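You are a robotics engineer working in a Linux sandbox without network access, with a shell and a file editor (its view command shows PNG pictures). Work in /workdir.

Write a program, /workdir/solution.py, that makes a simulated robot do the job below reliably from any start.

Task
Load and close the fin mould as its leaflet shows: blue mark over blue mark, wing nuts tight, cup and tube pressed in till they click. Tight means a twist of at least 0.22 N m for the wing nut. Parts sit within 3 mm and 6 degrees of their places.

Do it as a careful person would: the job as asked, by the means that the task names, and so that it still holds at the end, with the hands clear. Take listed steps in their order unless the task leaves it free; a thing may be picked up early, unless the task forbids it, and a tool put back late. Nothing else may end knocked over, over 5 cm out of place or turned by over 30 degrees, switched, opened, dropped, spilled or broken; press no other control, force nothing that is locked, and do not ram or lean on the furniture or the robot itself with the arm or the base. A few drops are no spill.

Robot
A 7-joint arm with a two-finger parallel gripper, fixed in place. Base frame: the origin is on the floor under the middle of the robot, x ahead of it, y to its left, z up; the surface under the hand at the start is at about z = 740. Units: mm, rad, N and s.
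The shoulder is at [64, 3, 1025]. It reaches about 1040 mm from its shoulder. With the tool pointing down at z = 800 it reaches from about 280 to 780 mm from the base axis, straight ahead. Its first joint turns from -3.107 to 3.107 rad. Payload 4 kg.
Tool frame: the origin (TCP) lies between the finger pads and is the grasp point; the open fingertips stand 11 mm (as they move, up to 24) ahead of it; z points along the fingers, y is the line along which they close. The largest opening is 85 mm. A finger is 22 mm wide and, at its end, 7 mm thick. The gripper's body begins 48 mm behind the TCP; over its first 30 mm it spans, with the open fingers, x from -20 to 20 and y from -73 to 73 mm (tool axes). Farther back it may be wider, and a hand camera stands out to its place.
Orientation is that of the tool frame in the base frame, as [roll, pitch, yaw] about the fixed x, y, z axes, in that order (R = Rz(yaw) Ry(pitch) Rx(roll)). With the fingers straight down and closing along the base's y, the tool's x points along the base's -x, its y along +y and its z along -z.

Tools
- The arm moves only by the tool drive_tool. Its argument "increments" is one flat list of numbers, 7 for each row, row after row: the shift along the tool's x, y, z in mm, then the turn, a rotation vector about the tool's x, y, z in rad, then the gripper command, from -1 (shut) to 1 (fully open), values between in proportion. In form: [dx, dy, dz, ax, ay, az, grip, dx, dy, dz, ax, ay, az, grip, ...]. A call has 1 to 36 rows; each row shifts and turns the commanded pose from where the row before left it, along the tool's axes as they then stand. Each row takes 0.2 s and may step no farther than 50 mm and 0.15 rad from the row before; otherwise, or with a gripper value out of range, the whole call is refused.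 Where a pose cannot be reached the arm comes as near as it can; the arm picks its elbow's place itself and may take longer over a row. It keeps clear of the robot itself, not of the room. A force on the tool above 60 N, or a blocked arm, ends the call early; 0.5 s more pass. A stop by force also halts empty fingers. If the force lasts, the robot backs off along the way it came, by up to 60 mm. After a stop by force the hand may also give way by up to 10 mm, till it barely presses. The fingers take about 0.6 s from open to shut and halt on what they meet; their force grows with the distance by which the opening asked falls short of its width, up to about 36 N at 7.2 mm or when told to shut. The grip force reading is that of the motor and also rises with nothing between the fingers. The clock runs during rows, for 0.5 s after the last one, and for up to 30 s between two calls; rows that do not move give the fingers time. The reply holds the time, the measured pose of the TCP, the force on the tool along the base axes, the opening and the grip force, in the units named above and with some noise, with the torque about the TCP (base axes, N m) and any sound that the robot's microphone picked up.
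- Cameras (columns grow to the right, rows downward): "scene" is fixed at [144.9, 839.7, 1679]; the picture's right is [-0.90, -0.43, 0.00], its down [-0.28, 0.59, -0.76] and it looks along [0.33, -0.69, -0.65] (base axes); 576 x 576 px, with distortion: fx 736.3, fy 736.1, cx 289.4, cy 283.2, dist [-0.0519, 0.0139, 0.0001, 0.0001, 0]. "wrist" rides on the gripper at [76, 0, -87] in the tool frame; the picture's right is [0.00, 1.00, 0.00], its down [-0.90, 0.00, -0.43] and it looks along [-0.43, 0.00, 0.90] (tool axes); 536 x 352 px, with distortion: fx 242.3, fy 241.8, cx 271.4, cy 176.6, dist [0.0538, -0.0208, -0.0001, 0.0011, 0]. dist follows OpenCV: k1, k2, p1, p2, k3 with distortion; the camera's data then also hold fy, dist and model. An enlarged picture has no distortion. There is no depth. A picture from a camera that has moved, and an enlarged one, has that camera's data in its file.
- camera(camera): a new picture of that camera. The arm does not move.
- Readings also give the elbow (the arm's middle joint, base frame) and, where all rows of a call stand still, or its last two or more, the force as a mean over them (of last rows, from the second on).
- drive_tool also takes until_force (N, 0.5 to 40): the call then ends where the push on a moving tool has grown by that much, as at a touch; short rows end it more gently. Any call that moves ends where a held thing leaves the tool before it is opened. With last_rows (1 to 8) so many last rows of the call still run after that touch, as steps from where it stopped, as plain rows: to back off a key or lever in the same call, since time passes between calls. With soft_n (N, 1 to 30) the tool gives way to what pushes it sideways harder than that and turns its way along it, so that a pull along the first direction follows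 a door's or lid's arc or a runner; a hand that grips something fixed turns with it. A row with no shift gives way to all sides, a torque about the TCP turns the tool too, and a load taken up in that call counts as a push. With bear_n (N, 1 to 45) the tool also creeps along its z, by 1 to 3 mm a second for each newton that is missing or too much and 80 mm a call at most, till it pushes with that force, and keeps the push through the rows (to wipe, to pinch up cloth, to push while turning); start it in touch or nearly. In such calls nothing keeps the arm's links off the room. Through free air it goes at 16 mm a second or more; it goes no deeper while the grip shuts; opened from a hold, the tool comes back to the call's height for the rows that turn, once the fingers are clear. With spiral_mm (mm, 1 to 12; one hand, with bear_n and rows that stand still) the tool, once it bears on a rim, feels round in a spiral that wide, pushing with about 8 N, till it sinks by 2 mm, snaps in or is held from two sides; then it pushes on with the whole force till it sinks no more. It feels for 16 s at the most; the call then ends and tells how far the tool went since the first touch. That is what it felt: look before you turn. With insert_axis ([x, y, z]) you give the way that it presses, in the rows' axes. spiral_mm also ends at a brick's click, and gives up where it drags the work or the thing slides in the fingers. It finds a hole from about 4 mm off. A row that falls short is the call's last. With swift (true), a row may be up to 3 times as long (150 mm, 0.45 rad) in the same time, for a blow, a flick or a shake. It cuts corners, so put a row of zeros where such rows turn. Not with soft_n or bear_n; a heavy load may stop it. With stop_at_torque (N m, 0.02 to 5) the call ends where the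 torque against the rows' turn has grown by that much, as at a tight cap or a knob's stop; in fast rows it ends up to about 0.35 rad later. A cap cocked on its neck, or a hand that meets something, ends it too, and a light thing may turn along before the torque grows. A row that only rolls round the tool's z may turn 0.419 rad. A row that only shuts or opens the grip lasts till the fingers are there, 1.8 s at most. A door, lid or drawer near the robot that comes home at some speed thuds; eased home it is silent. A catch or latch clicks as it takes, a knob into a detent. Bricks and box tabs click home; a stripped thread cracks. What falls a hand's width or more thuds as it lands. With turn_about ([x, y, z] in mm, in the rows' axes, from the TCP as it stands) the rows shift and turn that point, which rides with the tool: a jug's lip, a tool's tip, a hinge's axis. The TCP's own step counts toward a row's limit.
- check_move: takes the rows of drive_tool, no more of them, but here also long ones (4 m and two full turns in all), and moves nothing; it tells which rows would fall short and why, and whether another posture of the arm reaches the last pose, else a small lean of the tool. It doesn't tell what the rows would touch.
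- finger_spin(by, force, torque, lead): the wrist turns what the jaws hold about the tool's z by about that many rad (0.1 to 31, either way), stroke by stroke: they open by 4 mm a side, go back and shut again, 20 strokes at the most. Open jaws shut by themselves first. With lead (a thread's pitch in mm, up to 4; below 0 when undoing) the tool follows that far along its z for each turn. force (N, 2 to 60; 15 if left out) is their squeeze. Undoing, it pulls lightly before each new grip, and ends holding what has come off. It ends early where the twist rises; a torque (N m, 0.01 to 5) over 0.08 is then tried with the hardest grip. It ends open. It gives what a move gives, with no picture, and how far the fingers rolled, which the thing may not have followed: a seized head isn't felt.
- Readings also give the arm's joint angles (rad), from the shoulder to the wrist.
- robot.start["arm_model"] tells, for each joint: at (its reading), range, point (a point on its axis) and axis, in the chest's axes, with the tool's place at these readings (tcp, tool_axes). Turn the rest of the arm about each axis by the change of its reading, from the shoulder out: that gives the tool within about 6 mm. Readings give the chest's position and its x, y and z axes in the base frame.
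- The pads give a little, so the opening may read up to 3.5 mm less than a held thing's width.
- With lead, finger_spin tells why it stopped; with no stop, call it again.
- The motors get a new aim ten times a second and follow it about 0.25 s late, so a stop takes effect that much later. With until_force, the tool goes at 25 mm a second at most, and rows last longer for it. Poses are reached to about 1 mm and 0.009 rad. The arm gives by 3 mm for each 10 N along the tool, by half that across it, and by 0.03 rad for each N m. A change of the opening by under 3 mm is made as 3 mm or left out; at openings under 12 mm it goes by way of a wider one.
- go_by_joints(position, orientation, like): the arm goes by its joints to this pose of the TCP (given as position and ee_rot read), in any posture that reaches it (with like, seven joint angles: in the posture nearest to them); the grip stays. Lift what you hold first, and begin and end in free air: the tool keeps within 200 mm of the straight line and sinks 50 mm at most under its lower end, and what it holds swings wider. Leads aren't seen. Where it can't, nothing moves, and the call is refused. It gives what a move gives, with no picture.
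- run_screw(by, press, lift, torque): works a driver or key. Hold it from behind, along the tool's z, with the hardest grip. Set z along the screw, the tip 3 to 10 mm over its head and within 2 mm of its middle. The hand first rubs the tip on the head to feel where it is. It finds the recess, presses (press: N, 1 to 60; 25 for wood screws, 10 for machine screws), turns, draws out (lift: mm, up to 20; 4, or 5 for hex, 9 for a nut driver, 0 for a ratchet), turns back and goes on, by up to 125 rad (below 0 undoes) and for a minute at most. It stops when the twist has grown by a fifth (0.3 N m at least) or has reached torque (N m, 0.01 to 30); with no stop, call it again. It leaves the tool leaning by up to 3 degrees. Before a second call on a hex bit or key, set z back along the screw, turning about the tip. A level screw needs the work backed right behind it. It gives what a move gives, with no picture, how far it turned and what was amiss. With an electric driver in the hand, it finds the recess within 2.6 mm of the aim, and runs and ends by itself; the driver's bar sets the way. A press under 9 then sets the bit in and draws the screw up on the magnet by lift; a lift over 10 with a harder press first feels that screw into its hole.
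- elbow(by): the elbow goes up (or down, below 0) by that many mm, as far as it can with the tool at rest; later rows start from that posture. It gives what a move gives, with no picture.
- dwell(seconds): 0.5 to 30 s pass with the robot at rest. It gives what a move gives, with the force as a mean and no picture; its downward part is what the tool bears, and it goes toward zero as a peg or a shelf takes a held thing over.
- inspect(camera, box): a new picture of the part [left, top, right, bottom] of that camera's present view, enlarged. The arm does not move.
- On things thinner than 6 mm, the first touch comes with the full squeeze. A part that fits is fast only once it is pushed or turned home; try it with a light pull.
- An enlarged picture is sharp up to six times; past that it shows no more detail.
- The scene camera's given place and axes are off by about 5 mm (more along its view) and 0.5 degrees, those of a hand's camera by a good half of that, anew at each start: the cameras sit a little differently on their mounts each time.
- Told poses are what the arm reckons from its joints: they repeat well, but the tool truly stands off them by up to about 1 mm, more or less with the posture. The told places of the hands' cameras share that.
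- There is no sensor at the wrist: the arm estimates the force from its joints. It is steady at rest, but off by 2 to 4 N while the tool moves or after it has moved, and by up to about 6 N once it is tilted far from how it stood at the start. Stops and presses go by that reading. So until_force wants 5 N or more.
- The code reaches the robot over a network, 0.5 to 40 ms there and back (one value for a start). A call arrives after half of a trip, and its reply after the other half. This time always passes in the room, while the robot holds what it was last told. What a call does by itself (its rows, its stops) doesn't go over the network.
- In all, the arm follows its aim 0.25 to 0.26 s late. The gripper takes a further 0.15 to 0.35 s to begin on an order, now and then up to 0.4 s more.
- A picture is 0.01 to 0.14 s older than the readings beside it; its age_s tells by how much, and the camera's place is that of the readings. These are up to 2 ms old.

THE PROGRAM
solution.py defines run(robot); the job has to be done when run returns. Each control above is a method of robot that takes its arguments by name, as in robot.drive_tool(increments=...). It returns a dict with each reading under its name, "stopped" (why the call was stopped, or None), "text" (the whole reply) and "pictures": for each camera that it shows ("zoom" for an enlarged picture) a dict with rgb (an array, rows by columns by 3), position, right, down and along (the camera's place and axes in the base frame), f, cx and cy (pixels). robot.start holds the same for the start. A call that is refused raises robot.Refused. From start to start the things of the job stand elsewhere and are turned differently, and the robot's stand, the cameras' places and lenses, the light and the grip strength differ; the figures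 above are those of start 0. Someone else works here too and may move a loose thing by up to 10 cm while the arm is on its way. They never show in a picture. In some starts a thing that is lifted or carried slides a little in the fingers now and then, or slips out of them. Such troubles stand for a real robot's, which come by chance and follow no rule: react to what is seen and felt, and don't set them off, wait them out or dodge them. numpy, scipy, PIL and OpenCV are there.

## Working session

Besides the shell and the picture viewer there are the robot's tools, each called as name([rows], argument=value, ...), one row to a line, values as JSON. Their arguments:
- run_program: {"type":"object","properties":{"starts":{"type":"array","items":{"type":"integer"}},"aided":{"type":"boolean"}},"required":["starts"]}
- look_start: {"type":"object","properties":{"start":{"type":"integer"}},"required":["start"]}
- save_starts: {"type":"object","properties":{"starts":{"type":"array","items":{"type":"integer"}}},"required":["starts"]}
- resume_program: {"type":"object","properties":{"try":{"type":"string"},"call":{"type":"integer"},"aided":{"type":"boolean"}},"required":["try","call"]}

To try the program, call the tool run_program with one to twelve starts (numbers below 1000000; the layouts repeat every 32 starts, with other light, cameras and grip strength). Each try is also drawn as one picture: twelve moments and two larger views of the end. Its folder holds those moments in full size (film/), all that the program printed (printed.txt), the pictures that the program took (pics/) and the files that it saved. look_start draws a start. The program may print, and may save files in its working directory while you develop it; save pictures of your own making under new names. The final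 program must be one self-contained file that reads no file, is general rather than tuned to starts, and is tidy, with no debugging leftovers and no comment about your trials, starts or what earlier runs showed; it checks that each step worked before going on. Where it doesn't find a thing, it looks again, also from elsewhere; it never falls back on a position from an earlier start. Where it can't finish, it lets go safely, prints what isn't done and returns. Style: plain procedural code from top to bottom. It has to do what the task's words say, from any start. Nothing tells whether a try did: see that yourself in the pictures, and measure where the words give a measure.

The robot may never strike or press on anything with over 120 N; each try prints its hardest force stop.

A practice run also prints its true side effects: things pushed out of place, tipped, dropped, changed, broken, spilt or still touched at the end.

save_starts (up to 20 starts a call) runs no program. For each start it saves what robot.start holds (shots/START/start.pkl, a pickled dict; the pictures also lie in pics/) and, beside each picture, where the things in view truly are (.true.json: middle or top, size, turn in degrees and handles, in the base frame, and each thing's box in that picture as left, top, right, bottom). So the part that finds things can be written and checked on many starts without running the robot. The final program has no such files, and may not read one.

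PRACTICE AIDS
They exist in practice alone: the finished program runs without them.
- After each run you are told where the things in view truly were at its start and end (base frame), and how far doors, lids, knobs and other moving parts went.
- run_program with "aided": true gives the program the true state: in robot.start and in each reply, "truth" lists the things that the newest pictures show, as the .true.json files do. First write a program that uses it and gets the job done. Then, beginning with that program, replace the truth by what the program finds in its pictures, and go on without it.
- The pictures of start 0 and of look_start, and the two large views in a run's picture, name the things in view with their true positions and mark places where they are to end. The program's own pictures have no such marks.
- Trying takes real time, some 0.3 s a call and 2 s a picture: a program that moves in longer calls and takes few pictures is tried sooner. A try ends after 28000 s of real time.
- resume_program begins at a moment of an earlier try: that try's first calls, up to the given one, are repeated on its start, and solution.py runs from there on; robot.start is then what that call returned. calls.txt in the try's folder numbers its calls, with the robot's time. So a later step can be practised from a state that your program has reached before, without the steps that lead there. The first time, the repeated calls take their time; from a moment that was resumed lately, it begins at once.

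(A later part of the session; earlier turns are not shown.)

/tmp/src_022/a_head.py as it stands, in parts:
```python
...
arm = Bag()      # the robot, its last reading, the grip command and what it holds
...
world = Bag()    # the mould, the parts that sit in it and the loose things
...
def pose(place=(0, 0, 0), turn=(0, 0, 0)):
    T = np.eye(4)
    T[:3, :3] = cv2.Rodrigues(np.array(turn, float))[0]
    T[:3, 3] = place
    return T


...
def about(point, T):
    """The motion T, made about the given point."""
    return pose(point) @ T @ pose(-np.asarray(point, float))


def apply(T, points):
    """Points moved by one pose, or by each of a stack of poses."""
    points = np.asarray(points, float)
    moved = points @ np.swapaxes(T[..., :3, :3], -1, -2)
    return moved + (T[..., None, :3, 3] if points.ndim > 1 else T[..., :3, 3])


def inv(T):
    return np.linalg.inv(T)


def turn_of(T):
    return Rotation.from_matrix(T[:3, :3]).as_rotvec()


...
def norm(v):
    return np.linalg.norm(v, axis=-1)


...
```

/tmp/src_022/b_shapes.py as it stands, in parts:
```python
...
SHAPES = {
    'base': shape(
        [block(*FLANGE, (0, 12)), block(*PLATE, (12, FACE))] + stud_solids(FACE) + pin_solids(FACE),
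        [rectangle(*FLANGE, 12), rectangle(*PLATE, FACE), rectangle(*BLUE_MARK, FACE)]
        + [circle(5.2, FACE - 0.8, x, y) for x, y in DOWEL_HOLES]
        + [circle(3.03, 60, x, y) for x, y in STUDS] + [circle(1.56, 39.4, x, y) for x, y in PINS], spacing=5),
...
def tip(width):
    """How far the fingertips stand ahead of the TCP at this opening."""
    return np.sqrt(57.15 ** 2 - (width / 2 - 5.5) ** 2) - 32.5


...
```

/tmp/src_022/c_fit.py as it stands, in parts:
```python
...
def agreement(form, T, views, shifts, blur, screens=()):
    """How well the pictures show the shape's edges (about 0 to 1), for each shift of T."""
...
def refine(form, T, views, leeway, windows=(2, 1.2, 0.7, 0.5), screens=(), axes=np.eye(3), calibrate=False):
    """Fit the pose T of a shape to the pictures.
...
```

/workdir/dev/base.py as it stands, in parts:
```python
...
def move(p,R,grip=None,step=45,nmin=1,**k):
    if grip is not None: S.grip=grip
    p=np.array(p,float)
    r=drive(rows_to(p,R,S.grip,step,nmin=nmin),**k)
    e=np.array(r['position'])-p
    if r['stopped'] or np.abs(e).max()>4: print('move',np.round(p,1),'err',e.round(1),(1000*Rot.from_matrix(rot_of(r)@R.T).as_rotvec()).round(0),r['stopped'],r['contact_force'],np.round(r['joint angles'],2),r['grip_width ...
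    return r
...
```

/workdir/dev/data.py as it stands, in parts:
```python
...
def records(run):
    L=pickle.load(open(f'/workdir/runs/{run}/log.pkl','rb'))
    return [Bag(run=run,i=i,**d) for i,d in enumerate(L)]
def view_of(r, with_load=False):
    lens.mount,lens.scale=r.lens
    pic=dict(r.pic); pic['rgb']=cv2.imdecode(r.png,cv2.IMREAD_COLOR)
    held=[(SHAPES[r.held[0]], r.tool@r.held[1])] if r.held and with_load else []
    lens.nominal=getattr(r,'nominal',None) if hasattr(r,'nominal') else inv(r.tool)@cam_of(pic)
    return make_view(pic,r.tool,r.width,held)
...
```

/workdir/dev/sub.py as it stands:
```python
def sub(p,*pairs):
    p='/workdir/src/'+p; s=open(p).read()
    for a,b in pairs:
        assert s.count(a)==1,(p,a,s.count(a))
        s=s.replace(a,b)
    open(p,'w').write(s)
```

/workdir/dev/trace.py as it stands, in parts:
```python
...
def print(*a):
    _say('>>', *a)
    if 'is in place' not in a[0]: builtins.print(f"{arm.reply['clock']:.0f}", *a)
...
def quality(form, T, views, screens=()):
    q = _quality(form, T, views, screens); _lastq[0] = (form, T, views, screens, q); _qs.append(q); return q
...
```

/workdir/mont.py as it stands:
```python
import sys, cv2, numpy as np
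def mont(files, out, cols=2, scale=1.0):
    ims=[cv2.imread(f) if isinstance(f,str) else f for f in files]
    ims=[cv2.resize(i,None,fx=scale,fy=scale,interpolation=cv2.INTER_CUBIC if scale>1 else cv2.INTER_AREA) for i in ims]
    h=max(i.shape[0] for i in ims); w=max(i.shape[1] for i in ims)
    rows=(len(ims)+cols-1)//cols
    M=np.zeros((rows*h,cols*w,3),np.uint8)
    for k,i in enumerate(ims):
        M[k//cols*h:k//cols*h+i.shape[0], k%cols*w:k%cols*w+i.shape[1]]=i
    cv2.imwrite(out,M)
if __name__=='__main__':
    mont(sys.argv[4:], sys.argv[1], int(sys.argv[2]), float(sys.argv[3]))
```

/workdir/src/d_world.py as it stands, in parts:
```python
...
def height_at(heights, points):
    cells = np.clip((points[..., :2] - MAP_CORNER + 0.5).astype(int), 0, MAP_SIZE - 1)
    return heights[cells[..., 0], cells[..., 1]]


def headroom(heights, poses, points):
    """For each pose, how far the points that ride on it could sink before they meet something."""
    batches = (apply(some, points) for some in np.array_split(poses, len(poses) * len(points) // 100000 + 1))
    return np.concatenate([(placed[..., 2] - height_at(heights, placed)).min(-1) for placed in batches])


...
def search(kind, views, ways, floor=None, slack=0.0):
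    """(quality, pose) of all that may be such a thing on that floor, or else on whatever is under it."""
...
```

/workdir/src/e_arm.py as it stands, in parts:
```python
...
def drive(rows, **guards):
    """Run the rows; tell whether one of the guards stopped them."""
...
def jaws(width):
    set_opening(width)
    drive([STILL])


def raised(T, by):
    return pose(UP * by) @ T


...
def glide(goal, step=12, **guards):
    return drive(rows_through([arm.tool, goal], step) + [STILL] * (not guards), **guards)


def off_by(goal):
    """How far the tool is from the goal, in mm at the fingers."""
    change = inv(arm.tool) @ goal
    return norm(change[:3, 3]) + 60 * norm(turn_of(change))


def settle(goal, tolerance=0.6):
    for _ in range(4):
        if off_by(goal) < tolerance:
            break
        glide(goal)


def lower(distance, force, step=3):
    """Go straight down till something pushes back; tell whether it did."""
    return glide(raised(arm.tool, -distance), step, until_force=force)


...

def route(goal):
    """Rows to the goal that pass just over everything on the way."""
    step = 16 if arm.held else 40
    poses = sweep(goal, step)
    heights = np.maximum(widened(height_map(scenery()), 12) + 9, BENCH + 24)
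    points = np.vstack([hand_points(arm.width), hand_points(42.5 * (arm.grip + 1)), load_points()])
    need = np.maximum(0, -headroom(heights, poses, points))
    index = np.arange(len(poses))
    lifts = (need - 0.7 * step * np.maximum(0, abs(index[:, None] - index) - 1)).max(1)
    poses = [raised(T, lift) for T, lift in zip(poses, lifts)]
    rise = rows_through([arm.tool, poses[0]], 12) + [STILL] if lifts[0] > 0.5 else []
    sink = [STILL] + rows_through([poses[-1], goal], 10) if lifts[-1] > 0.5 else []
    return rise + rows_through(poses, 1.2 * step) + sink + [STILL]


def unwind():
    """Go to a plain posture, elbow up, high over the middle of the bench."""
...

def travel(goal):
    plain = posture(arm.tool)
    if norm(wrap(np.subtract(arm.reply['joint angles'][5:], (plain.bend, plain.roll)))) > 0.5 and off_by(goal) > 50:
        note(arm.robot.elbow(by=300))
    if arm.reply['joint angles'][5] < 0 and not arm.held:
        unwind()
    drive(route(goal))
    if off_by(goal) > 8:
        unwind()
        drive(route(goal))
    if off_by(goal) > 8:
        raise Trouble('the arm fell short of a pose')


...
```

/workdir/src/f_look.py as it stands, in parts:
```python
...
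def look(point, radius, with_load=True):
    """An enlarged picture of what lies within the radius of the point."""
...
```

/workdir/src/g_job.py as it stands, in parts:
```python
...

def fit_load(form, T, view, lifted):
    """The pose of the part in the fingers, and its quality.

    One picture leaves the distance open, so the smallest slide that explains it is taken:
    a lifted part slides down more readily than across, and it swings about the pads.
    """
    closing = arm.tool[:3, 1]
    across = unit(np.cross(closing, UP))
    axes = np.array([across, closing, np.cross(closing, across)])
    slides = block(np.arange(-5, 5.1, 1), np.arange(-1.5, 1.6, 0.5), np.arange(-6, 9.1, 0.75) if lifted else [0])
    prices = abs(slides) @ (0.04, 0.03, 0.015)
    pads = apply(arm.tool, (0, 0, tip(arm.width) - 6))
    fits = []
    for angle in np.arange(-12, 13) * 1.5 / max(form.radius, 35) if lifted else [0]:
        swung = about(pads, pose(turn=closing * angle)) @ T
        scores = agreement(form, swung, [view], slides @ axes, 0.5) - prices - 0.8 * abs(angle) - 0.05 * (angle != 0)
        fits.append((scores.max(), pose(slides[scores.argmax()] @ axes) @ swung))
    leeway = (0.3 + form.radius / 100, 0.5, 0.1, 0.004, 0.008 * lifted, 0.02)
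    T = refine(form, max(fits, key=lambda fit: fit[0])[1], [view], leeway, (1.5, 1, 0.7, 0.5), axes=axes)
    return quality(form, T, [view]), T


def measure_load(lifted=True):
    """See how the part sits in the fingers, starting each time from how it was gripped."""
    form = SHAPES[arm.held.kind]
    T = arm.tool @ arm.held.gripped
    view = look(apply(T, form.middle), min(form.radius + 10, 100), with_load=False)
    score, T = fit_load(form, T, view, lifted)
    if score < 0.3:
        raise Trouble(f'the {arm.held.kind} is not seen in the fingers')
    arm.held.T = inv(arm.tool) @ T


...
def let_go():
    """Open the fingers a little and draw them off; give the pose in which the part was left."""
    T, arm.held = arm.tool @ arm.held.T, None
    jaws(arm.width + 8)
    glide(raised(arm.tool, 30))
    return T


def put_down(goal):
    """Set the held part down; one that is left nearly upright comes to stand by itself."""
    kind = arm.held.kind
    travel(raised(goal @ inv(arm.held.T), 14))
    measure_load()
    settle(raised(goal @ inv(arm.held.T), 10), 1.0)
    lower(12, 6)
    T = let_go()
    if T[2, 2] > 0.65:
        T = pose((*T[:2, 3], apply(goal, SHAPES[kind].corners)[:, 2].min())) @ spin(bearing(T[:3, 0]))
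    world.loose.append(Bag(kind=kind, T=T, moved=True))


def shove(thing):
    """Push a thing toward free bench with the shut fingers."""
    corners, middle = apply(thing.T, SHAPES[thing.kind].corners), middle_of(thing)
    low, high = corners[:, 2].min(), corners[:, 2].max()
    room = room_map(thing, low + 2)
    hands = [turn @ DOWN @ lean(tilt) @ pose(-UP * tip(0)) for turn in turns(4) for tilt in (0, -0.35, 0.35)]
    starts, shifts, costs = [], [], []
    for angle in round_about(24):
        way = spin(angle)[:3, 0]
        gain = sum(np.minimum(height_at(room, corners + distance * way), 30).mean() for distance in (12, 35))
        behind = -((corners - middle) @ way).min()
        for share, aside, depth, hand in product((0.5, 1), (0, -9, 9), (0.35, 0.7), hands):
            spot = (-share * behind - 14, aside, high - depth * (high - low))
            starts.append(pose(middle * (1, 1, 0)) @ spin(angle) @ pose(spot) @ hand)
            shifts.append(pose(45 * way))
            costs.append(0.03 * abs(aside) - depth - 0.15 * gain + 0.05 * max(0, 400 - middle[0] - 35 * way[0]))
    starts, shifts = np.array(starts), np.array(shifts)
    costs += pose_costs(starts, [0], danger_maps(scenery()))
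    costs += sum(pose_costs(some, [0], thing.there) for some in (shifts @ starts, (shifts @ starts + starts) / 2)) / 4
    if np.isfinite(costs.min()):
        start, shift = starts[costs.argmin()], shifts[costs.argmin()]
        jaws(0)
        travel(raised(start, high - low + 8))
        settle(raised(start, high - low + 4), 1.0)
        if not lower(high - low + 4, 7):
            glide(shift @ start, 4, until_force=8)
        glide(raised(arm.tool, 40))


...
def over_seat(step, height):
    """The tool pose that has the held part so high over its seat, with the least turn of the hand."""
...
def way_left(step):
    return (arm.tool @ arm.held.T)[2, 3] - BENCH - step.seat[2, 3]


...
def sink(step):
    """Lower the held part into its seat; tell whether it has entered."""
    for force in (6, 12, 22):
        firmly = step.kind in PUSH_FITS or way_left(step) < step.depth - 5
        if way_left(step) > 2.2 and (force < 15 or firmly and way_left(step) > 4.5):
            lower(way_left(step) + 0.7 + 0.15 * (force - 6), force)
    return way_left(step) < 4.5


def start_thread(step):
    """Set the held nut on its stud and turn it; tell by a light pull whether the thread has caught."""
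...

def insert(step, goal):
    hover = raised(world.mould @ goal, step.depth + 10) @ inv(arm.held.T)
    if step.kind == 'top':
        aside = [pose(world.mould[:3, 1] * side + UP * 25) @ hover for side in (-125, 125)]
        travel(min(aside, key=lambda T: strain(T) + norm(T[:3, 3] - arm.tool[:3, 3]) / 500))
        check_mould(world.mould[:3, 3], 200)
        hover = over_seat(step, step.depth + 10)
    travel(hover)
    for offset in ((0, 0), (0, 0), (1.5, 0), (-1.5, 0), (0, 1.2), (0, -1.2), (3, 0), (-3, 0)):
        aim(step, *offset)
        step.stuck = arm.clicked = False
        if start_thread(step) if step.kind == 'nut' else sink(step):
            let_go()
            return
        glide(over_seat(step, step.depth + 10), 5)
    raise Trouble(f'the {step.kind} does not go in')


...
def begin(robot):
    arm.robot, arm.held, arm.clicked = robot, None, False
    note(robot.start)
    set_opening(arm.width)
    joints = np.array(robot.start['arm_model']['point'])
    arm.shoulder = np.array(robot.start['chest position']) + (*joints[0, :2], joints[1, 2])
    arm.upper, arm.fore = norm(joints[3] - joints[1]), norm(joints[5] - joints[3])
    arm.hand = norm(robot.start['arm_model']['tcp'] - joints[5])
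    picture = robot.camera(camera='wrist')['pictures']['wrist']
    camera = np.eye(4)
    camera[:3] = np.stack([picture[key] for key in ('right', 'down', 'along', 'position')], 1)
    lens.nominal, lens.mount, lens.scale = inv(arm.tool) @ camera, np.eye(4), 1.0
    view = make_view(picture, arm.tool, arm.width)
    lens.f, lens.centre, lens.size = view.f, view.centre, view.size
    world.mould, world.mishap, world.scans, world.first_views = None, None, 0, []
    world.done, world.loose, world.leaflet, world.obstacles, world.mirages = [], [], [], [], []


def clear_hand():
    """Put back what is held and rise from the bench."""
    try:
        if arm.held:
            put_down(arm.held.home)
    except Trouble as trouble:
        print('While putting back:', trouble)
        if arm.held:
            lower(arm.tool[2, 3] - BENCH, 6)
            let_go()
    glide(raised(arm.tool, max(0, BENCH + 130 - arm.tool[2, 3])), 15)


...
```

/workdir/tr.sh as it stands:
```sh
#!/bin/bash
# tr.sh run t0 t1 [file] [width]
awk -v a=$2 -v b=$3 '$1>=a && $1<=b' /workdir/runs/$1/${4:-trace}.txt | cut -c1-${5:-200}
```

```bash
cd /workdir && ./tr.sh 025_start12 655 1000 trace 260 | grep -v "unwind\|fit_mould"; ./tr.sh 025_start12 1365 1450 trace 220
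```

```text
 662.7   lower(25.50,7) -> False [547.9,-231.7,776.6 h-105 t20.5] F[-0.4, 1.5, 3.3] Tz-0.19 w0.0 q[ 0.3  1.1 -0.8]
 667.1 shove(nut[587.0,-223.3,740.7 h-24 t0.0]) -> None [592.0,-242.1,818.8 h-105 t19.7] F[-1.2, -1.8, 1.1] Tz-0.34 w0.0 q[ 0.4  1.3 -0.9]
 667.1 >> At the nut: the nut cannot be gripped where it is
 695.4 survey() -> None cup[751.4,-55.5,756.1 h-145 t89.9] tube[715.8,-171.5,750.0 h-8 t0.0] block[711.5,-151.8,740.0 h-78 t0.0] nut[590.4,-222.4,740.7 h-24 t0.0] leaflet [790.3,95.3,740.0 h7 t0.0]
 700.6 find_in_seat(nut) -> None q0.10 n154 #73
 704.5 recheck(nut[590.4,-222.4,740.7 h-24 t0.0],..,6,3) -> None q0.70 n110 #74
 704.5 plan_move(nut[590.5,-222.8,740.9 h-23 t0.0],..,True,0) -> NOWAY 
 723.1   lower(25.50,7) -> False [552.5,-230.9,777.4 h-105 t19.9] F[-2.0, 0.1, 1.5] Tz-0.27 w0.0 q[ 0.6  1.2 -0.7]
 727.6 shove(nut[590.5,-222.8,740.9 h-23 t0.0]) -> None [595.3,-243.0,818.2 h-105 t19.9] F[-1.1, 1.6, 2.0] Tz-0.25 w0.0 q[ 0.6  1.4 -0.8]
 727.6 >> At the nut: the nut cannot be gripped where it is
 758.9 survey() -> None cup[751.9,-55.8,755.9 h-105 t88.7] tube[715.4,-171.6,750.0 h-6 t0.0] block[711.0,-152.2,740.0 h-78 t0.0] nut[593.5,-222.9,740.9 h-22 t0.0] leaflet [786.3,94.8,740.0 h7 t0.0]
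 764.5 find_in_seat(nut) -> None q0.12 n153 #77
 768.1 recheck(nut[593.5,-222.9,740.9 h-22 t0.0],..,6,3) -> None q0.73 n153 #78
 768.1 plan_move(nut[593.5,-223.0,740.8 h-22 t0.0],..,True,4) -> NOWAY 
 782.7   lower(25.50,7) -> False [555.3,-230.8,777.1 h-105 t20.2] F[-2.2, 0.6, 1.6] Tz-0.18 w0.0 q[ 0.4  1.2 -0.7]
 787.1 shove(nut[593.5,-223.0,740.8 h-22 t0.0]) -> None [597.9,-242.2,817.3 h-105 t20.2] F[-1.2, -0.5, 1.3] Tz-0.2 w0.0 q[ 0.4  1.3 -0.9]
 787.1 >> At the nut: the nut cannot be gripped where it is
 814.9 survey() -> None cup[750.2,-56.6,754.9 h-69 t89.2] tube[715.8,-171.6,750.0 h-6 t0.0] block[711.4,-151.8,740.0 h-78 t0.0] nut[596.4,-222.5,740.8 h-25 t0.0] leaflet [790.3,95.3,740.0 h7 t0.0]
 822.2 find_in_seat(nut) -> None q0.07 n156 #81
 826.1 recheck(nut[596.4,-222.5,740.8 h-25 t0.0],..,6,3) -> None q0.70 n120 #82
 826.1 plan_move(nut[595.9,-222.5,740.7 h-24 t0.0],..,True,0) -> NOWAY 
 847.4   lower(25.50,7) -> False [557.0,-229.9,777.1 h-105 t20.1] F[-1.5, -1.0, 2.6] Tz-0.04 w0.0 q[ 0.5  1.2 -0.7]
 851.8 shove(nut[595.9,-222.5,740.7 h-24 t0.0]) -> None [601.1,-242.2,817.7 h-105 t20.0] F[-1.9, 1.3, 2.7] Tz-0.39 w0.0 q[ 0.6  1.3 -0.8]
 851.8 >> At the nut: the nut cannot be gripped where it is
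 879.8 survey() -> None cup[751.6,-55.7,755.4 h-150 t89.9] tube[715.7,-171.9,750.0 h-4 t0.0] block[711.4,-151.9,740.0 h-78 t0.0] nut[599.3,-223.2,740.7 h-23 t0.0] leaflet [790.3,95.3,740.0 h7 t0.0]
 885.0 find_in_seat(nut) -> None q0.09 n153 #85
 889.0 recheck(nut[599.3,-223.2,740.7 h-23 t0.0],..,6,3) -> None q0.72 n122 #86
 889.0 plan_move(nut[599.2,-223.0,740.8 h-23 t0.0],..,True,0) -> NOWAY 
 906.0   lower(25.50,7) -> False [627.0,-216.3,776.8 h-60 t20.3] F[-0.7, 0.0, 1.8] Tz0.12 w0.0 q[ 0.5  1.6 -0.4]
 910.4 shove(nut[599.2,-223.0,740.8 h-23 t0.0]) -> None [588.7,-238.9,818.6 h-60 t19.8] F[-2.3, 1.5, 2.5] Tz-0.22 w0.0 q[ 0.5  1.6 -0.3]
 910.4 >> At the nut: the nut cannot be gripped where it is
 976.3   recheck(nut[587.2,-234.5,740.0 h147 t0.0],..,6,3) -> None q0.68 n158 #88
 976.3 survey() -> None cup[750.2,-56.7,755.0 h-99 t88.6] tube[715.2,-171.1,750.0 h-5 t0.0] block[711.0,-151.9,740.0 h-78 t0.0] nut[587.0,-235.1,740.8 h147 t0.0] leaflet [786.3,94.8,740.0 h7 t0.0]
 980.4 find_in_seat(nut) -> None q0.12 n152 #90
 984.1 recheck(nut[587.0,-235.1,740.8 h147 t0.0],..,6,3) -> None q0.75 n151 #91
 984.1 plan_move(nut[586.8,-234.8,740.2 h147 t0.0],..,True,4) -> way(c5.80 w42 o56 pick[578.7,-247.2,770.1 h57 t22.5] place[644.5,140.5,770.0 h-45 t22.5]) VIA
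 993.2   recheck(nut[586.8,-234.8,740.2 h147 t0.0],..,1.50) -> None q0.70 n156 #92
1375.2   unwind() -> None 
1381.2   measure_load() -> None [ 0.9  -0.21 60.79] z[-0.  0. -1.] x[ 1. -0. -0.] w12.5 q0.53 n45 #125
1381.2   fit_mould(..) -> False [553.3,-91.8,740.0 h-83 t0.0] q0.08 n225 #126
1381.2 >> At the tube: the mould is not where it was
1382.8   !! stopped in row 5: the held thing left the tool; the commanded pose is now the measured one [601.4,-147.5,863.7 h-85 t0.7] F[-1.0, -2.2, 3.0] Tz0.01 w0.0 q[ 0.7  1.2 -0.8] CLICK
1382.8 >> While putting back: the tube slipped out of the fingers
1394.4 unwind() -> None 
1410.6   fit_mould(..) -> False [553.3,-91.8,740.0 h-83 t0.0] q0.00 n0 #127
1442.1   recheck(tube[575.7,-135.0,785.7 h-9 t0.0],..,6,3) -> None q0.84 n69 #128
1442.1 survey() -> None block[711.7,-152.1,740.0 h-78 t0.0] tube[575.8,-134.9,784.4 h-9 t0.0] leaflet [790.3,95.3,740.0 h7 t0.0]
1445.5   fit_mould(..,..) -> True [524.8,-121.8,740.0 h-29 t0.0] q0.72 n258 #129
1445.5 find_in_seat(tube) -> [575.8,-134.8,784.4 h-29 t0.1] dz 0.4 proud 0.4 q0.84 n69 #130
1445.5 >> The tube is in place.
1446.9 >> The mould is loaded and closed.
```

```bash
cd /workdir && ./tr.sh 025_start12 1290 1376 trace 240; ./tr.sh 025_start12 1355 1384 detail 200; python3 mont.py v/a.png 3 0.8 runs/025_start12/o073* runs/025_start12/o074* runs/025_start12/o12[3-6]*
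```

```text
1291.1   lower(11.56,6) -> True [540.2,-33.2,829.6 h-82 t45.2] F[-0.7, -0.5, 3.0] Tz0.22 w30.8 q[ 0.9  0.8 -1.7]
1292.4   lower(9.26,12) -> True [540.1,-33.2,829.6 h-82 t45.2] F[-0.2, -1.6, 2.9] Tz0.18 w30.8 q[ 0.9  0.8 -1.7]
1293.9   lower(10.76,22) -> True [539.9,-33.1,829.6 h-82 t45.1] F[0.0, -1.7, 3.8] Tz0.33 w30.8 q[ 0.9  0.8 -1.7]
1293.9 sink(cup) -> False left 7.6
1295.2   measure_load() -> None [-19.33  -0.34  34.36] z[ 0.71  0.01 -0.71] x[0.71 0.   0.71] w30.8 q0.85 n111 #113
1295.2   fit_mould(..) -> True [554.7,-91.2,740.0 h-83 t0.0] q0.73 n146 #114
1299.2 aim(cup,0,0) -> None 
1300.4   lower(11.77,6) -> True [538.7,-32.4,829.5 h-82 t45.1] F[-0.2, 0.3, 2.5] Tz0.3 w30.8 q[ 0.9  0.8 -1.7]
1301.6   lower(9.15,12) -> True [538.7,-32.1,829.2 h-82 t45.2] F[-1.0, -0.7, 2.5] Tz0.35 w30.8 q[ 0.9  0.8 -1.7]
1302.9   lower(10.37,22) -> False [539.0,-31.6,822.8 h-82 t44.8] F[-0.7, -0.3, 11.1] Tz0.37 w30.5 q[ 0.9  0.8 -1.7]
1302.9 sink(cup) -> True left 0.8
1308.5   !! out of reach, approached as far as the arm can: row 1 [538.4,-31.8,849.0 h-82 t44.8] F[-0.1, -3.1, 2.9] Tz0.17 w38.8 q[ 0.3  1.  -2.3]
1312.8   fit_mould(..,..) -> True [555.1,-91.3,740.0 h-82 t0.0] q0.81 n308 #115
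1312.8 find_in_seat(cup) -> [540.5,-42.6,785.3 h-82 t0.2] dz 1.3 proud 1.3 q0.88 n123 #116
1321.3   lower(20,8) -> False [540.5,-42.6,833.6 h-90 t0.2] F[-0.3, -2.5, 1.5] Tz0.03 w46.0 q[-0.1  0.8 -1.5]
1325.4     !! heard: snap [540.7,-42.8,827.8 h-90 t0.2] F[-5.8, -0.9, 20.7] Tz0.08 w31.2 q[-0.1  0.8 -1.5] CLICK
1325.4   lower(16.39,38,2) -> False [540.7,-42.8,827.8 h-90 t0.2] F[-5.8, -0.9, 20.7] Tz0.08 w31.2 q[-0.1  0.8 -1.5] CLICK
1329.6 press(cup,[540.5,-42.6,785.3 h-82 t0.2],38) -> None [540.1,-42.5,857.5 h-90 t0.5] F[-2.0, -1.7, 2.6] Tz-0.17 w46.5 q[-0.1  0.9 -1.5] CLICK
1332.3   fit_mould(..,..) -> True [555.1,-91.4,740.0 h-82 t0.0] q0.81 n308 #117
1332.3 find_in_seat(cup) -> [540.6,-42.4,784.0 h-81 t0.1] dz -0.0 proud -0.0 q0.88 n123 #118
1332.3 >> The cup is in place.
1332.3 plan_move(tube[715.2,-171.1,750.0 h-5 t0.0],..,False,0) -> way(c0.13 w13 o27 pick[715.2,-171.1,802.6 h-95 t0.0] place[575.0,-141.2,836.6 h-82 t0.0]) 
1338.4   recheck(tube[715.2,-171.1,750.0 h-95 t0.0],..,6) -> None q0.81 n69 #119
1346.4   measure_load() -> None [ 0.96 -0.18 51.79] z[-0.  0. -1.] x[ 1. -0. -0.] w12.8 q0.57 n40 #120
1347.8 take(tube[715.2,-171.1,750.0 h-5 t0.0],way(c0.13 w13 o27 pick[715.2,-171.1,802.6 h-95 t0.0] place[575.0,-141.2,836.6 h-82 t0.0]),..) -> None [715.3,-171.7,830.3 h-95 t0.2] F[-0.1, 0.0, 0.3] Tz-0.1 w12.8 q[-0.   1.3 -1.4]
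1351.0   measure_load() -> None [ 0.95 -0.15 51.79] z[-0.  0. -1.] x[ 1. -0. -0.] w12.8 q0.65 n39 #121
1351.0   fit_mould(..) -> True [555.2,-91.7,740.0 h-82 t0.0] q0.79 n276 #122
1355.0 aim(tube,0,0) -> None 
1356.1   lower(11.71,6) -> True [575.2,-140.7,843.2 h-83 t0.4] F[-1.3, -1.8, 2.3] Tz-0.01 w12.8 q[-0.1  1.  -1.2]
1357.6   lower(9.01,12) -> True [575.3,-140.6,843.1 h-83 t0.4] F[-1.8, -2.6, 2.1] Tz-0.03 w12.8 q[-0.1  1.  -1.2]
1358.9   lower(10.41,22) -> False [575.7,-140.7,842.8 h-82 t0.4] F[-7.4, 0.0, 19.2] Tz-0.02 w12.8 q[-0.1  1.  -1.2]
1358.9 sink(tube) -> False left 7.0
1360.2 !! heard: snap [573.2,-140.7,837.0 h-82 t0.2] F[-3.6, -0.7, -12.4] Tz-0.07 w12.8 q[-0.1  0.9 -1.2] CLICK
1360.2   measure_load() -> None [ 1.08 -0.14 50.3 ] z[-0.  0. -1.] x[ 1. -0. -0.] w12.8 q0.59 n40 #123
1360.2   fit_mould(..) -> True [553.3,-91.8,740.0 h-83 t0.0] q0.53 n196 #124
1375.2   unwind() -> None 
1355.0 aim/settle/glide [575.7,-140.8,846.8 h-83 t0.4] F[-1.5, -2.0, 1.7] Tz-0.1 w12.8 q[-0.1  1.  -1.2] g26.9 
1356.1 sink/lower/glide [575.2,-140.7,843.2 h-83 t0.4] F[-1.3, -1.8, 2.3] Tz-0.01 w12.8 q[-0.1  1.  -1.2] g26.7 stopped in row 3: the force on the tool changed by as much a
1357.6 sink/lower/glide [575.3,-140.6,843.1 h-83 t0.4] F[-1.8, -2.6, 2.1] Tz-0.03 w12.8 q[-0.1  1.  -1.2] g26.6 stopped in row 4: the force on the tool changed by as much a
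1358.9 sink/lower/glide [575.7,-140.7,842.8 h-82 t0.4] F[-7.4, 0.0, 19.2] Tz-0.02 w12.8 q[-0.1  1.  -1.2] g26.9 
1360.2 glide [573.2,-140.7,837.0 h-82 t0.2] F[-3.6, -0.7, -12.4] Tz-0.07 w12.8 q[-0.1  0.9 -1.2] CLICK g26.6 
1362.7 aim/travel [575.5,-146.3,862.5 h-83 t0.3] F[1.6, -7.3, -7.4] Tz-0.04 w12.8 q[-0.1  1.  -1.2] CLICK g27.4 
1364.8 aim/travel/unwind/glide [573.7,-141.8,934.9 h-82 t0.3] F[-0.4, -0.9, -16.5] Tz-0.14 w12.5 q[-0.1  1.2 -1.2] CLICK g26.7 
1366.5 aim/travel/unwind/glide [573.7,-141.4,935.5 h-82 t0.3] F[-0.4, -0.7, -17.2] Tz-0.14 w12.5 q[-0.1  1.2 -1.2] CLICK g26.9 
1375.2 aim/travel/unwind [520.0,0.4,1000.3 h90 t0.3] F[-1.4, -0.8, -17.4] Tz-0.13 w12.5 q[-0.1  1.2  1.6] CLICK g26.7 
1381.2 aim/travel [575.1,-142.3,857.4 h-82 t0.2] F[3.4, -2.3, -7.7] Tz0.01 w12.5 q[ 0.7  1.1 -0.8] CLICK g26.5 
1382.8 clear_hand/put_down/travel [601.4,-147.5,863.7 h-85 t0.7] F[-1.0, -2.2, 3.0] Tz0.01 w0.0 q[ 0.7  1.2 -0.8] CLICK g22.1 stopped in row 5: the held thing left the tool; the commande
```

View /workdir/v/a.png

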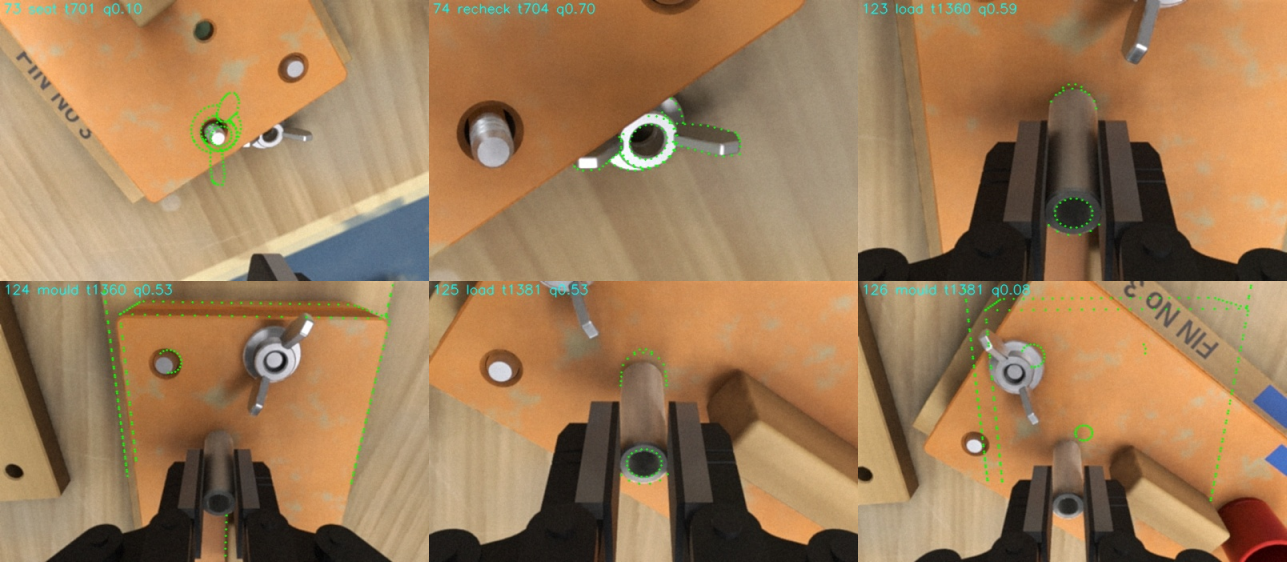

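```bash
cd /workdir && cat > /tmp/ed.py <<'EOF'
exec(open('/workdir/dev/sub.py').read())
sub('g_job.py',
('''def fit_load(form, T, view, lifted):
    """The pose of the part in the fingers, and its quality.

    One picture leaves the distance open, so the smallest slide that explains it is taken:
    a lifted part slides down more readily than across, and it swings about the pads.
    """''','''def fit_load(form, T, view, lifted, scale=1):
    """The quality and the pose of the part in the fingers; scale widens the search.

    One picture leaves the distance open, so the smallest slide that explains it is taken:
    a lifted part slides down more readily than across, and it swings about the pads.
    """'''),
('''    pads = apply(arm.tool, (0, 0, tip(arm.width) - 6))
    fits = []
    for angle in np.arange(-12, 13) * 1.5 / max(form.radius, 35) if lifted else [0]:
        swung = about(pads, pose(turn=closing * angle)) @ T
        scores = agreement(form, swung, [view], slides @ axes, 0.5) - prices - 0.8 * abs(angle) - 0.05 * (angle != 0)
        fits.append((scores.max(), pose(slides[scores.argmax()] @ axes) @ swung))
    leeway = (0.3 + form.radius / 100, 0.5, 0.1, 0.004, 0.008 * lifted, 0.02)
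    T = refine(form, max(fits, key=lambda fit: fit[0])[1], [view], leeway, (1.5, 1, 0.7, 0.5), axes=axes)
    return quality(form, T, [view]), T
''','''    shifts = slides * (scale, 1, scale) @ axes
    pads = apply(arm.tool, (0, 0, tip(arm.width) - 6))
    fits = []
    for angle in np.arange(-12, 13) * 1.5 / max(form.radius, 35) if lifted else [0]:
        swung = about(pads, pose(turn=closing * angle * scale)) @ T
        scores = agreement(form, swung, [view], shifts, 0.5 * scale) - prices - 0.8 * abs(angle) - 0.05 * (angle != 0)
        fits.append((scores.max(), pose(shifts[scores.argmax()]) @ swung))
    T = max(fits, key=lambda fit: fit[0])[1]
    if scale > 1:
        T = refine(form, T, [view], (3, 0.5, 3, 0.004, 0.08, 0.02), (4, 3, 2, 1.5, 1, 0.7), axes=axes)
    leeway = (0.3 + form.radius / 100, 0.5, 0.1, 0.004, 0.008 * lifted, 0.02)
    T = refine(form, T, [view], leeway, (1.5, 1, 0.7, 0.5), axes=axes)
    return quality(form, T, [view]), T
'''),
('''    T = arm.tool @ arm.held.gripped
    view = look(apply(T, form.middle), min(form.radius + 10, 100), with_load=False)
    score, T = fit_load(form, T, view, lifted)
    if score < 0.3:
''','''    gripped, large = arm.tool @ arm.held.gripped, form.radius > 50
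    view = look(apply(gripped, form.middle), min(form.radius + 10, 100), with_load=False)
    score, T = fit_load(form, gripped, view, lifted)
    if lifted and large:
        score, T = max((score, T), fit_load(form, gripped, view, lifted, 3), key=lambda fit: fit[0] + 0.03 * (fit[1] is T))
    if score < (0.55 if large else 0.3):
'''))
EOF
python3 /tmp/ed.py; cat > dev/t44.py <<'EOF'
exec(open('/workdir/dev/data.py').read())
import os
runs=sorted(os.path.basename(os.path.dirname(p)) for p in glob.glob('/workdir/runs/*/log.pkl'))
runs=[r for r in runs if int(r[:3])>=19][int(sys.argv[1])::2]
rows={}
for run in runs:
    R=records(run); gripped=None
    for i,r in enumerate(R):
        if not r.tag.endswith('measure_load') or r.held[0] not in ('core','top'): continue
        v=view_of(r); arm.tool,arm.width=r.tool,r.width; form=SHAPES[r.held[0]]
        if 'take' in r.tag:
            q0,T=fit_load(form,r.tool@r.held[1],v,False); gripped=inv(r.tool)@T; w0=r.width; rows.setdefault(r.held[0]+' grasp',[]).append([q0]); continue
        if gripped is None: continue
        t=time.time(); q,T=fit_load(form,r.tool@gripped,v,True); H=inv(r.tool)@T; t=time.time()-t
        qw,Tw=fit_load(form,r.tool@gripped,v,True,3); Hw=inv(r.tool)@Tw
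        pads=np.array([0,0,tip(r.width)-6]); move=lambda H: (apply(H@inv(gripped),pads)-pads).round(1); sw=lambda H: round(turn_of(H@inv(gripped))[1],3)
        if abs(qw-q)>.03 or max(q,qw)<.72 or w0-r.width>.15: print(run,i,r.clock,r.held[0],f'w{w0}->{r.width} q0 {q0:.2f} narrow {q:.2f}',move(H),sw(H),f'wide {qw:.2f}',move(Hw),sw(Hw),f'{t:.1f}s',flush=True)
        else: rows.setdefault(r.held[0],[]).append([q,qw,*move(H),sw(H),*move(Hw),sw(Hw)])
for k,a in rows.items(): a=np.array(a); print(k,len(a),'mean',a.mean(0),'std',a.std(0),'min',a[:,0].min())
EOF
(OMP_NUM_THREADS=1 python3 dev/t44.py 0 > v/t43_0.txt 2>&1 &) ; OMP_NUM_THREADS=1 timeout 570 python3 dev/t44.py 1 > v/t43_1.txt 2>&1; sleep 15; cat v/t43_0.txt v/t43_1.txt | sort | cut -c1-220
```

```text
020_start12 16 159.0 core w55.5->55.5 q0 0.83 narrow 0.76 [-0.5  0.6 -1.4] 0.005 wide 0.81 [-1.5  0.6 -0.9] 0.02 0.3s
020_start13 20 139.9 core w55.6->55.3 q0 0.83 narrow 0.84 [ 4.   0.3 -0.1] 0.067 wide 0.85 [ 3.9 -0.1  0.3] 0.078 0.3s
020_start13 22 142.1 core w55.6->55.3 q0 0.83 narrow 0.61 [3.1 0.4 0.4] 0.005 wide 0.82 [ 3.9 -0.1  0.2] 0.079 0.3s
020_start13 24 152.7 core w55.6->54.7 q0 0.83 narrow 0.32 [ 1.2 -0.  -0.1] 0.001 wide 0.71 [ 7.9 -0.  -1. ] 0.099 0.3s
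020_start13 26 154.9 core w55.6->54.7 q0 0.83 narrow 0.63 [5.6 0.2 3.8] 0.122 wide 0.82 [ 7.6 -0.1  0.6] 0.147 0.3s
022_start16 34 404.7 top w18.1->18.1 q0 0.87 narrow 0.83 [0.2 0.1 1.5] -0.011 wide 0.87 [-0.   0.1  2.4] -0.0 0.6s
024_start13 22 177.8 core w55.6->55.3 q0 0.84 narrow 0.71 [-0.6 -0.2  0.6] -0.072 wide 0.84 [-3.2  0.1  1.1] -0.012 0.3s
024_start13 24 179.1 core w55.6->55.3 q0 0.84 narrow 0.70 [-1.1 -0.1  0.7] -0.053 wide 0.83 [-3.1  0.1  1.1] -0.012 0.3s
024_start13 26 189.6 core w55.6->55.3 q0 0.84 narrow 0.75 [-0.6 -0.2  1. ] -0.164 wide 0.85 [-3.   0.1  1. ] -0.107 0.3s
024_start13 28 191.8 core w55.6->55.3 q0 0.84 narrow 0.77 [-0.9 -0.2  1.1] -0.161 wide 0.85 [-2.9 -0.   1.2] -0.111 0.3s
025_start12 41 252.7 core w55.5->54.8 q0 0.83 narrow 0.55 [-3.8 -0.1 -6. ] -0.0 wide 0.82 [-10.1   0.6  -0.2] -0.019 0.2s
025_start12 43 253.8 core w55.5->54.8 q0 0.83 narrow 0.42 [-0.3  0.4  2.2] -0.001 wide 0.81 [-10.    0.7  -0.5] -0.015 0.3s
025_start12 45 255.9 core w55.5->54.8 q0 0.83 narrow 0.58 [-5.1  0.6 -2.2] -0.081 wide 0.82 [-10.2   0.6  -0.1] -0.023 0.3s
025_start12 47 264.5 core w55.5->54.8 q0 0.83 narrow 0.31 [-0.2 -0.5 -0. ] 0.0 wide 0.78 [-8.6  0.4 -0.5] -0.254 0.4s
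025_start12 49 266.7 core w55.5->54.8 q0 0.83 narrow 0.27 [-0.3 -1.4  0. ] 0.0 wide 0.79 [-8.6  0.4 -0.2] -0.269 0.3s
025_start12 60 398.0 core w55.5->55.2 q0 0.78 narrow 0.79 [ 3.9 -0.   1.4] 0.003 wide 0.83 [ 5.2 -0.1 -0.2] 0.035 0.3s
025_start12 62 400.0 core w55.5->55.2 q0 0.78 narrow 0.83 [4.7 0.1 0.6] 0.005 wide 0.84 [ 5.1 -0.1 -0. ] 0.036 0.3s
025_start14 36 206.6 core w54.8->54.8 q0 0.81 narrow 0.80 [ 0.1 -0.1  0.6] 0.009 wide 0.83 [ 0.4  0.  -0.8] -0.003 0.3s
core 16 mean [ 0.84   0.839  0.019  0.013  0.194  0.001 -0.075  0.013 -0.306  0.015] std [0.016 0.008 0.147 0.093 0.532 0.003 0.195 0.117 0.498 0.018] min 0.7890185198030273
core 20 mean [ 0.838  0.835 -0.03   0.045  0.045  0.001 -0.275  0.095 -0.545  0.017] std [0.013 0.011 0.283 0.225 0.394 0.003 0.598 0.236 0.38  0.014] min 0.806373209199605
core grasp 29 mean [0.837] std [0.012] min 0.8113609417767013
core grasp 30 mean [0.831] std [0.017] min 0.7768119850385449
top 18 mean [ 0.846  0.849 -0.006  0.028  0.072 -0.003 -0.05   0.022  0.372  0.   ] std [0.011 0.014 0.382 0.128 0.182 0.003 0.398 0.131 0.292 0.003] min 0.8278065907298781
top 20 mean [ 0.853  0.854 -0.12  -0.02   0.14  -0.002 -0.195 -0.025  0.4    0.   ] std [0.021 0.022 0.093 0.093 0.28  0.003 0.116 0.099 0.349 0.003] min 0.8077776093423292
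top grasp 31 mean [0.855] std [0.015] min 0.812528338372494
top grasp 32 mean [0.854] std [0.023] min 0.7452547872125598
```

```bash
cd /workdir && cat > /tmp/ed.py <<'EOF'
exec(open('/workdir/dev/sub.py').read())
sub('g_job.py',
('''        score, T = max((score, T), fit_load(form, gripped, view, lifted, 3), key=lambda fit: fit[0] + 0.03 * (fit[1] is T))
''','''        slid = fit_load(form, gripped, view, lifted, 3)
        score, T = slid if slid[0] > score + 0.02 else (score, T)
'''),
('''def put_down(goal):
    """Set the held part down; one that is left nearly upright comes to stand by itself."""
    kind = arm.held.kind
    travel(raised(goal @ inv(arm.held.T), 14))
    measure_load()
    settle(raised(goal @ inv(arm.held.T), 10), 1.0)
    lower(12, 6)
    T = let_go()
''','''def put_down(goal, spare=0):
    """Set the held part down, carrying it with this spare height; one left nearly upright stands up by itself."""
    kind = arm.held.kind
    travel(raised(goal @ inv(arm.held.T), 14 + spare), spare)
    measure_load()
    rest = goal @ inv(arm.held.T)
    settle(raised(rest, 10 + spare), 1.0)
    for force in (6, 9):
        if arm.tool[2, 3] > rest[2, 3] + 5:
            lower(arm.tool[2, 3] - rest[2, 3] + 2, force)
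    T = let_go()
'''),
('''        gain = sum(np.minimum(height_at(room, corners + distance * way), 30).mean() for distance in (12, 35))
''','''        gain = sum(np.minimum(height_at(room, corners + distance * way), 30).mean() for distance in (12, 35))
        gain -= 15 * sum(norm(place - middle) < 10 and shift @ way > 40 for place, shift in world.shoves)
'''),
('''        jaws(0)
        travel(raised(start, high - low + 8))
''','''        world.shoves.append((middle, shift[:3, 3]))
        jaws(0)
        travel(raised(start, high - low + 8))
'''),
('''            lower(way_left(step) + 0.7 + 0.15 * (force - 6), force)
    return way_left(step) < 4.5
''','''            touched = lower(way_left(step) + 0.7 + 0.15 * (force - 6), force)
            if not touched and way_left(step) > 4.5:
                lower(8, 4)    # a stop by force takes the load off, so the part cannot snap in unnoticed
    return way_left(step) < 4.5
'''),
('''def insert(step, goal):
    hover''','''def insert(step, goal):
    """Bring the held part into its seat, trying small offsets; a part that holds fast there is let go."""
    step.stuck = arm.clicked = False
    hover'''),
('''        step.stuck = arm.clicked = False
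        if start_thread(step) if step.kind == 'nut' else sink(step):
            let_go()
            return
        glide(over_seat(step, step.depth + 10), 5)
''','''        entered = start_thread(step) if step.kind == 'nut' else sink(step)
        if entered or glide(over_seat(step, step.depth + 10), 5, until_force=12) or arm.clicked:
            let_go()
            return
'''),
('''    world.done, world.loose, world.leaflet, world.obstacles, world.mirages = [], [], [], [], []
''','''    world.done, world.loose, world.leaflet, world.obstacles, world.mirages, world.shoves = [], [], [], [], [], []
'''),
('''            put_down(arm.held.home)
''','''            put_down(arm.held.home, 45)
'''))
sub('e_arm.py',
('''def route(goal):
    """Rows to the goal that pass just over everything on the way."""''','''def route(goal, spare):
    """Rows to the goal that pass over everything on the way, with this spare height."""'''),
('''    need = np.maximum(0, -headroom(heights, poses, points))
''','''    need = np.maximum(0, spare - headroom(heights, poses, points))
'''),
('''def travel(goal):
''','''def travel(goal, spare=0):
'''),
('''    drive(route(goal))
    if off_by(goal) > 8:
        unwind()
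        drive(route(goal))
''','''    drive(route(goal, spare))
    if off_by(goal) > 8 and norm(arm.reply['contact_force']) < 9:
        unwind()
        drive(route(goal, spare))
'''))
EOF
python3 /tmp/ed.py; ./tr.sh 025_start14 690 790 detail 190 | cut -c1-170; cat runs/025_start14/printed.txt
```

```text
 690.9 aim/settle/glide [542.5,134.2,832.9 h72 t45.0] F[0.6, 1.3, -0.1] Tz-0.04 w32.0 q[-0.   1.7  0.6] g26.7 
 692.1 sink/lower/glide [542.6,134.2,830.0 h72 t45.0] F[-0.5, 1.3, 0.3] Tz0.07 w32.0 q[-0.   1.7  0.6] g26.7 stopped in row 4: the force on the tool changed by as much a
 693.5 sink/lower/glide [542.7,134.5,829.7 h72 t45.0] F[-0.5, 1.8, -0.1] Tz0.1 w32.0 q[-0.   1.7  0.6] g26.5 stopped in row 4: the force on the tool changed by as much a
 694.9 sink/lower/glide [543.0,135.5,829.2 h72 t45.4] F[-4.5, 2.5, 17.8] Tz-0.01 w32.0 q[-0.   1.7  0.6] g26.4 
 696.2 glide [541.4,134.4,823.3 h72 t44.3] F[0.5, 4.3, -11.4] Tz0.1 w32.0 q[-0.   1.7  0.6] CLICK g27.2 
 699.5 aim/travel [544.5,130.5,858.1 h71 t45.3] F[0.0, 0.7, 19.4] Tz-0.18 w30.4 q[-0.   1.7  0.6] CLICK g27.3 
 700.9 aim/travel/unwind/glide [543.8,130.2,928.5 h72 t45.0] F[-1.1, 1.3, -0.3] Tz0.11 w30.4 q[-0.   1.8  0.7] CLICK g26.7 
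 701.8 aim/travel/unwind/glide [543.6,130.2,928.2 h72 t45.0] F[-1.2, 1.2, -0.3] Tz0.11 w30.4 q[-0.   1.8  0.7] CLICK g26.9 
 705.6 aim/travel/unwind [520.2,0.3,999.7 h90 t0.2] F[-0.6, 1.0, -0.6] Tz-0.12 w30.4 q[-0.1  1.2  1.6] CLICK g26.8 
 710.0 aim/travel [542.5,134.2,853.4 h72 t45.8] F[-4.0, 1.1, 25.1] Tz-0.01 w30.4 q[0.2 1.7 0.7] CLICK g27.0 
 717.8 clear_hand/put_down/travel [568.4,-305.5,779.2 h58 t59.3] F[-4.6, 9.0, 18.2] Tz0.28 w30.4 q[-0.4  1.4  2.2] CLICK g27.0 
 719.1 clear_hand/put_down/travel [568.1,-305.5,778.7 h59 t59.8] F[-10.8, 10.4, 33.3] Tz0.4 w30.4 q[-0.4  1.4  2.2] CLICK g26.8 
 721.0 clear_hand/put_down/travel/unwind/glide [573.2,-307.4,920.9 h56 t58.0] F[1.8, 1.1, 3.4] Tz0.32 w30.4 q[-0.4  1.5  2. ] CLICK g26.7 
 722.0 clear_hand/put_down/travel/unwind/glide [573.2,-307.4,921.0 h56 t58.0] F[1.7, 1.0, 3.4] Tz0.32 w30.4 q[-0.4  1.5  2. ] CLICK g27.4 
 725.4 clear_hand/put_down/travel/unwind [520.0,-0.2,1000.6 h90 t0.1] F[-0.3, 0.7, -2.0] Tz0.02 w30.4 q[-0.   1.2  1.6] CLICK g26.8 
 731.6 clear_hand/put_down/travel [568.9,-310.5,781.2 h57 t57.1] F[2.3, 1.4, 2.2] Tz0.17 w30.4 q[-0.2  1.4  2.3] CLICK g26.4 
 733.2 clear_hand/put_down/settle/glide [570.8,-305.8,782.8 h57 t39.8] F[1.6, 0.2, 5.5] Tz0.23 w30.4 q[-0.1  1.2  2.2] CLICK g27.0 
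 734.1 clear_hand/put_down/settle/glide [570.7,-305.9,782.6 h57 t40.0] F[1.1, 1.4, 8.2] Tz0.24 w30.4 q[-0.1  1.2  2.2] CLICK g27.2 
 735.0 clear_hand/put_down/settle/glide [570.6,-305.9,782.6 h57 t40.0] F[0.5, 1.7, 9.8] Tz0.22 w30.4 q[-0.1  1.2  2.2] CLICK g26.4 
 736.0 clear_hand/put_down/settle/glide [570.7,-306.2,782.6 h58 t40.1] F[0.2, 2.6, 11.6] Tz0.24 w30.4 q[-0.1  1.2  2.2] CLICK g26.6 
 737.1 clear_hand/put_down/lower/glide [570.3,-306.8,782.9 h58 t40.2] F[0.6, 0.7, 4.2] Tz0.28 w30.4 q[-0.1  1.2  2.2] CLICK g26.7 stopped in row 3: the force on the tool 
 738.3 clear_hand/put_down/let_go/jaws [570.6,-306.9,782.6 h57 t40.0] F[0.2, 1.4, 4.6] Tz0.13 w38.8 q[-0.1  1.2  2.1] CLICK g0.0 
 739.6 clear_hand/put_down/let_go/glide [570.5,-307.0,812.2 h57 t39.9] F[-1.0, 1.8, 0.0] Tz-0.09 w38.8 q[-0.1  1.3  2.1] CLICK g0.1 
 741.1 clear_hand/glide [570.4,-306.8,870.7 h57 t39.9] F[-0.2, 2.5, -0.2] Tz-0.03 w38.8 q[-0.1  1.4  2.1] CLICK g0.1 
 742.5 unwind/glide [569.6,-306.5,940.2 h57 t39.8] F[0.0, 2.2, 0.9] Tz-0.02 w38.8 q[-0.1  1.5  2. ] CLICK g0.1 
 743.4 unwind/glide [569.6,-306.5,939.9 h57 t40.0] F[0.0, 2.2, 1.0] Tz-0.02 w38.8 q[-0.1  1.5  2. ] CLICK g0.0 
 746.4 unwind [519.6,0.4,1000.0 h90 t0.0] F[0.3, -0.3, 0.6] Tz0.01 w38.8 q[-0.1  1.2  1.6] CLICK g0.1 
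 747.7 scan/scan/jaws [519.6,0.3,999.7 h90 t0.1] F[0.0, 0.2, 0.5] Tz0.01 w85.2 q[-0.1  1.2  1.6] CLICK g0.0 
 754.7 scan/scan/travel [504.8,459.4,989.7 h-90 t0.3] F[-1.7, 0.3, 1.3] Tz0.06 w85.2 q[ 0.5  1.6 -2.2] CLICK g0.1 
 756.1 scan/scan/travel [534.8,344.9,990.2 h-90 t0.7] F[0.2, 0.0, -0.1] Tz0.1 w85.2 q[ 0.6  1.5 -2. ] CLICK g0.0 
 757.6 scan/scan/travel [535.1,230.1,990.3 h-90 t0.4] F[-0.1, 1.3, 0.2] Tz-0.13 w85.2 q[ 0.6  1.4 -1.8] CLICK g0.1 
 759.1 scan/scan/travel [535.5,114.7,990.8 h-90 t0.2] F[-0.3, 2.3, 0.9] Tz-0.01 w85.2 q[ 0.6  1.3 -1.5] CLICK g0.1 
 760.8 scan/scan/travel [534.4,-0.1,989.5 h-90 t0.4] F[-0.2, 2.1, 0.1] Tz0.07 w85.2 q[ 0.7  1.3 -1.3] CLICK g0.0 
 762.4 scan/scan/travel [535.7,-115.1,990.1 h-90 t0.1] F[-0.5, 2.4, 0.1] Tz0.15 w85.2 q[ 0.7  1.3 -1. ] CLICK g0.1 
 763.9 scan/scan/travel [535.0,-229.6,990.5 h-90 t0.2] F[-0.4, 2.6, 2.3] Tz0.06 w85.2 q[ 0.6  1.4 -0.8] CLICK g0.0 
 765.6 scan/scan/travel [534.5,-345.4,989.9 h-90 t0.3] F[0.6, 0.9, 0.6] Tz-0.09 w85.2 q[ 0.6  1.5 -0.7] CLICK g0.0 
 767.2 scan/scan/travel [504.8,-459.5,990.1 h-90 t0.1] F[1.3, 0.9, -2.1] Tz-0.04 w85.2 q[ 0.6  1.6 -0.6] CLICK g0.2 
 773.1 examine/travel [518.6,-305.7,846.4 h-60 t0.4] F[0.9, 1.3, 0.5] Tz-0.06 w85.2 q[ 0.5  1.  -0.2] CLICK g0.0 
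 775.1 examine/travel [589.8,-235.0,846.8 h-30 t0.1] F[-0.8, 0.4, 0.1] Tz-0.05 w85.2 q[0.3 1.1 0.1] CLICK g0.1 
710 At the cup: the arm fell short of a pose
942 The mould is loaded and closed.
```

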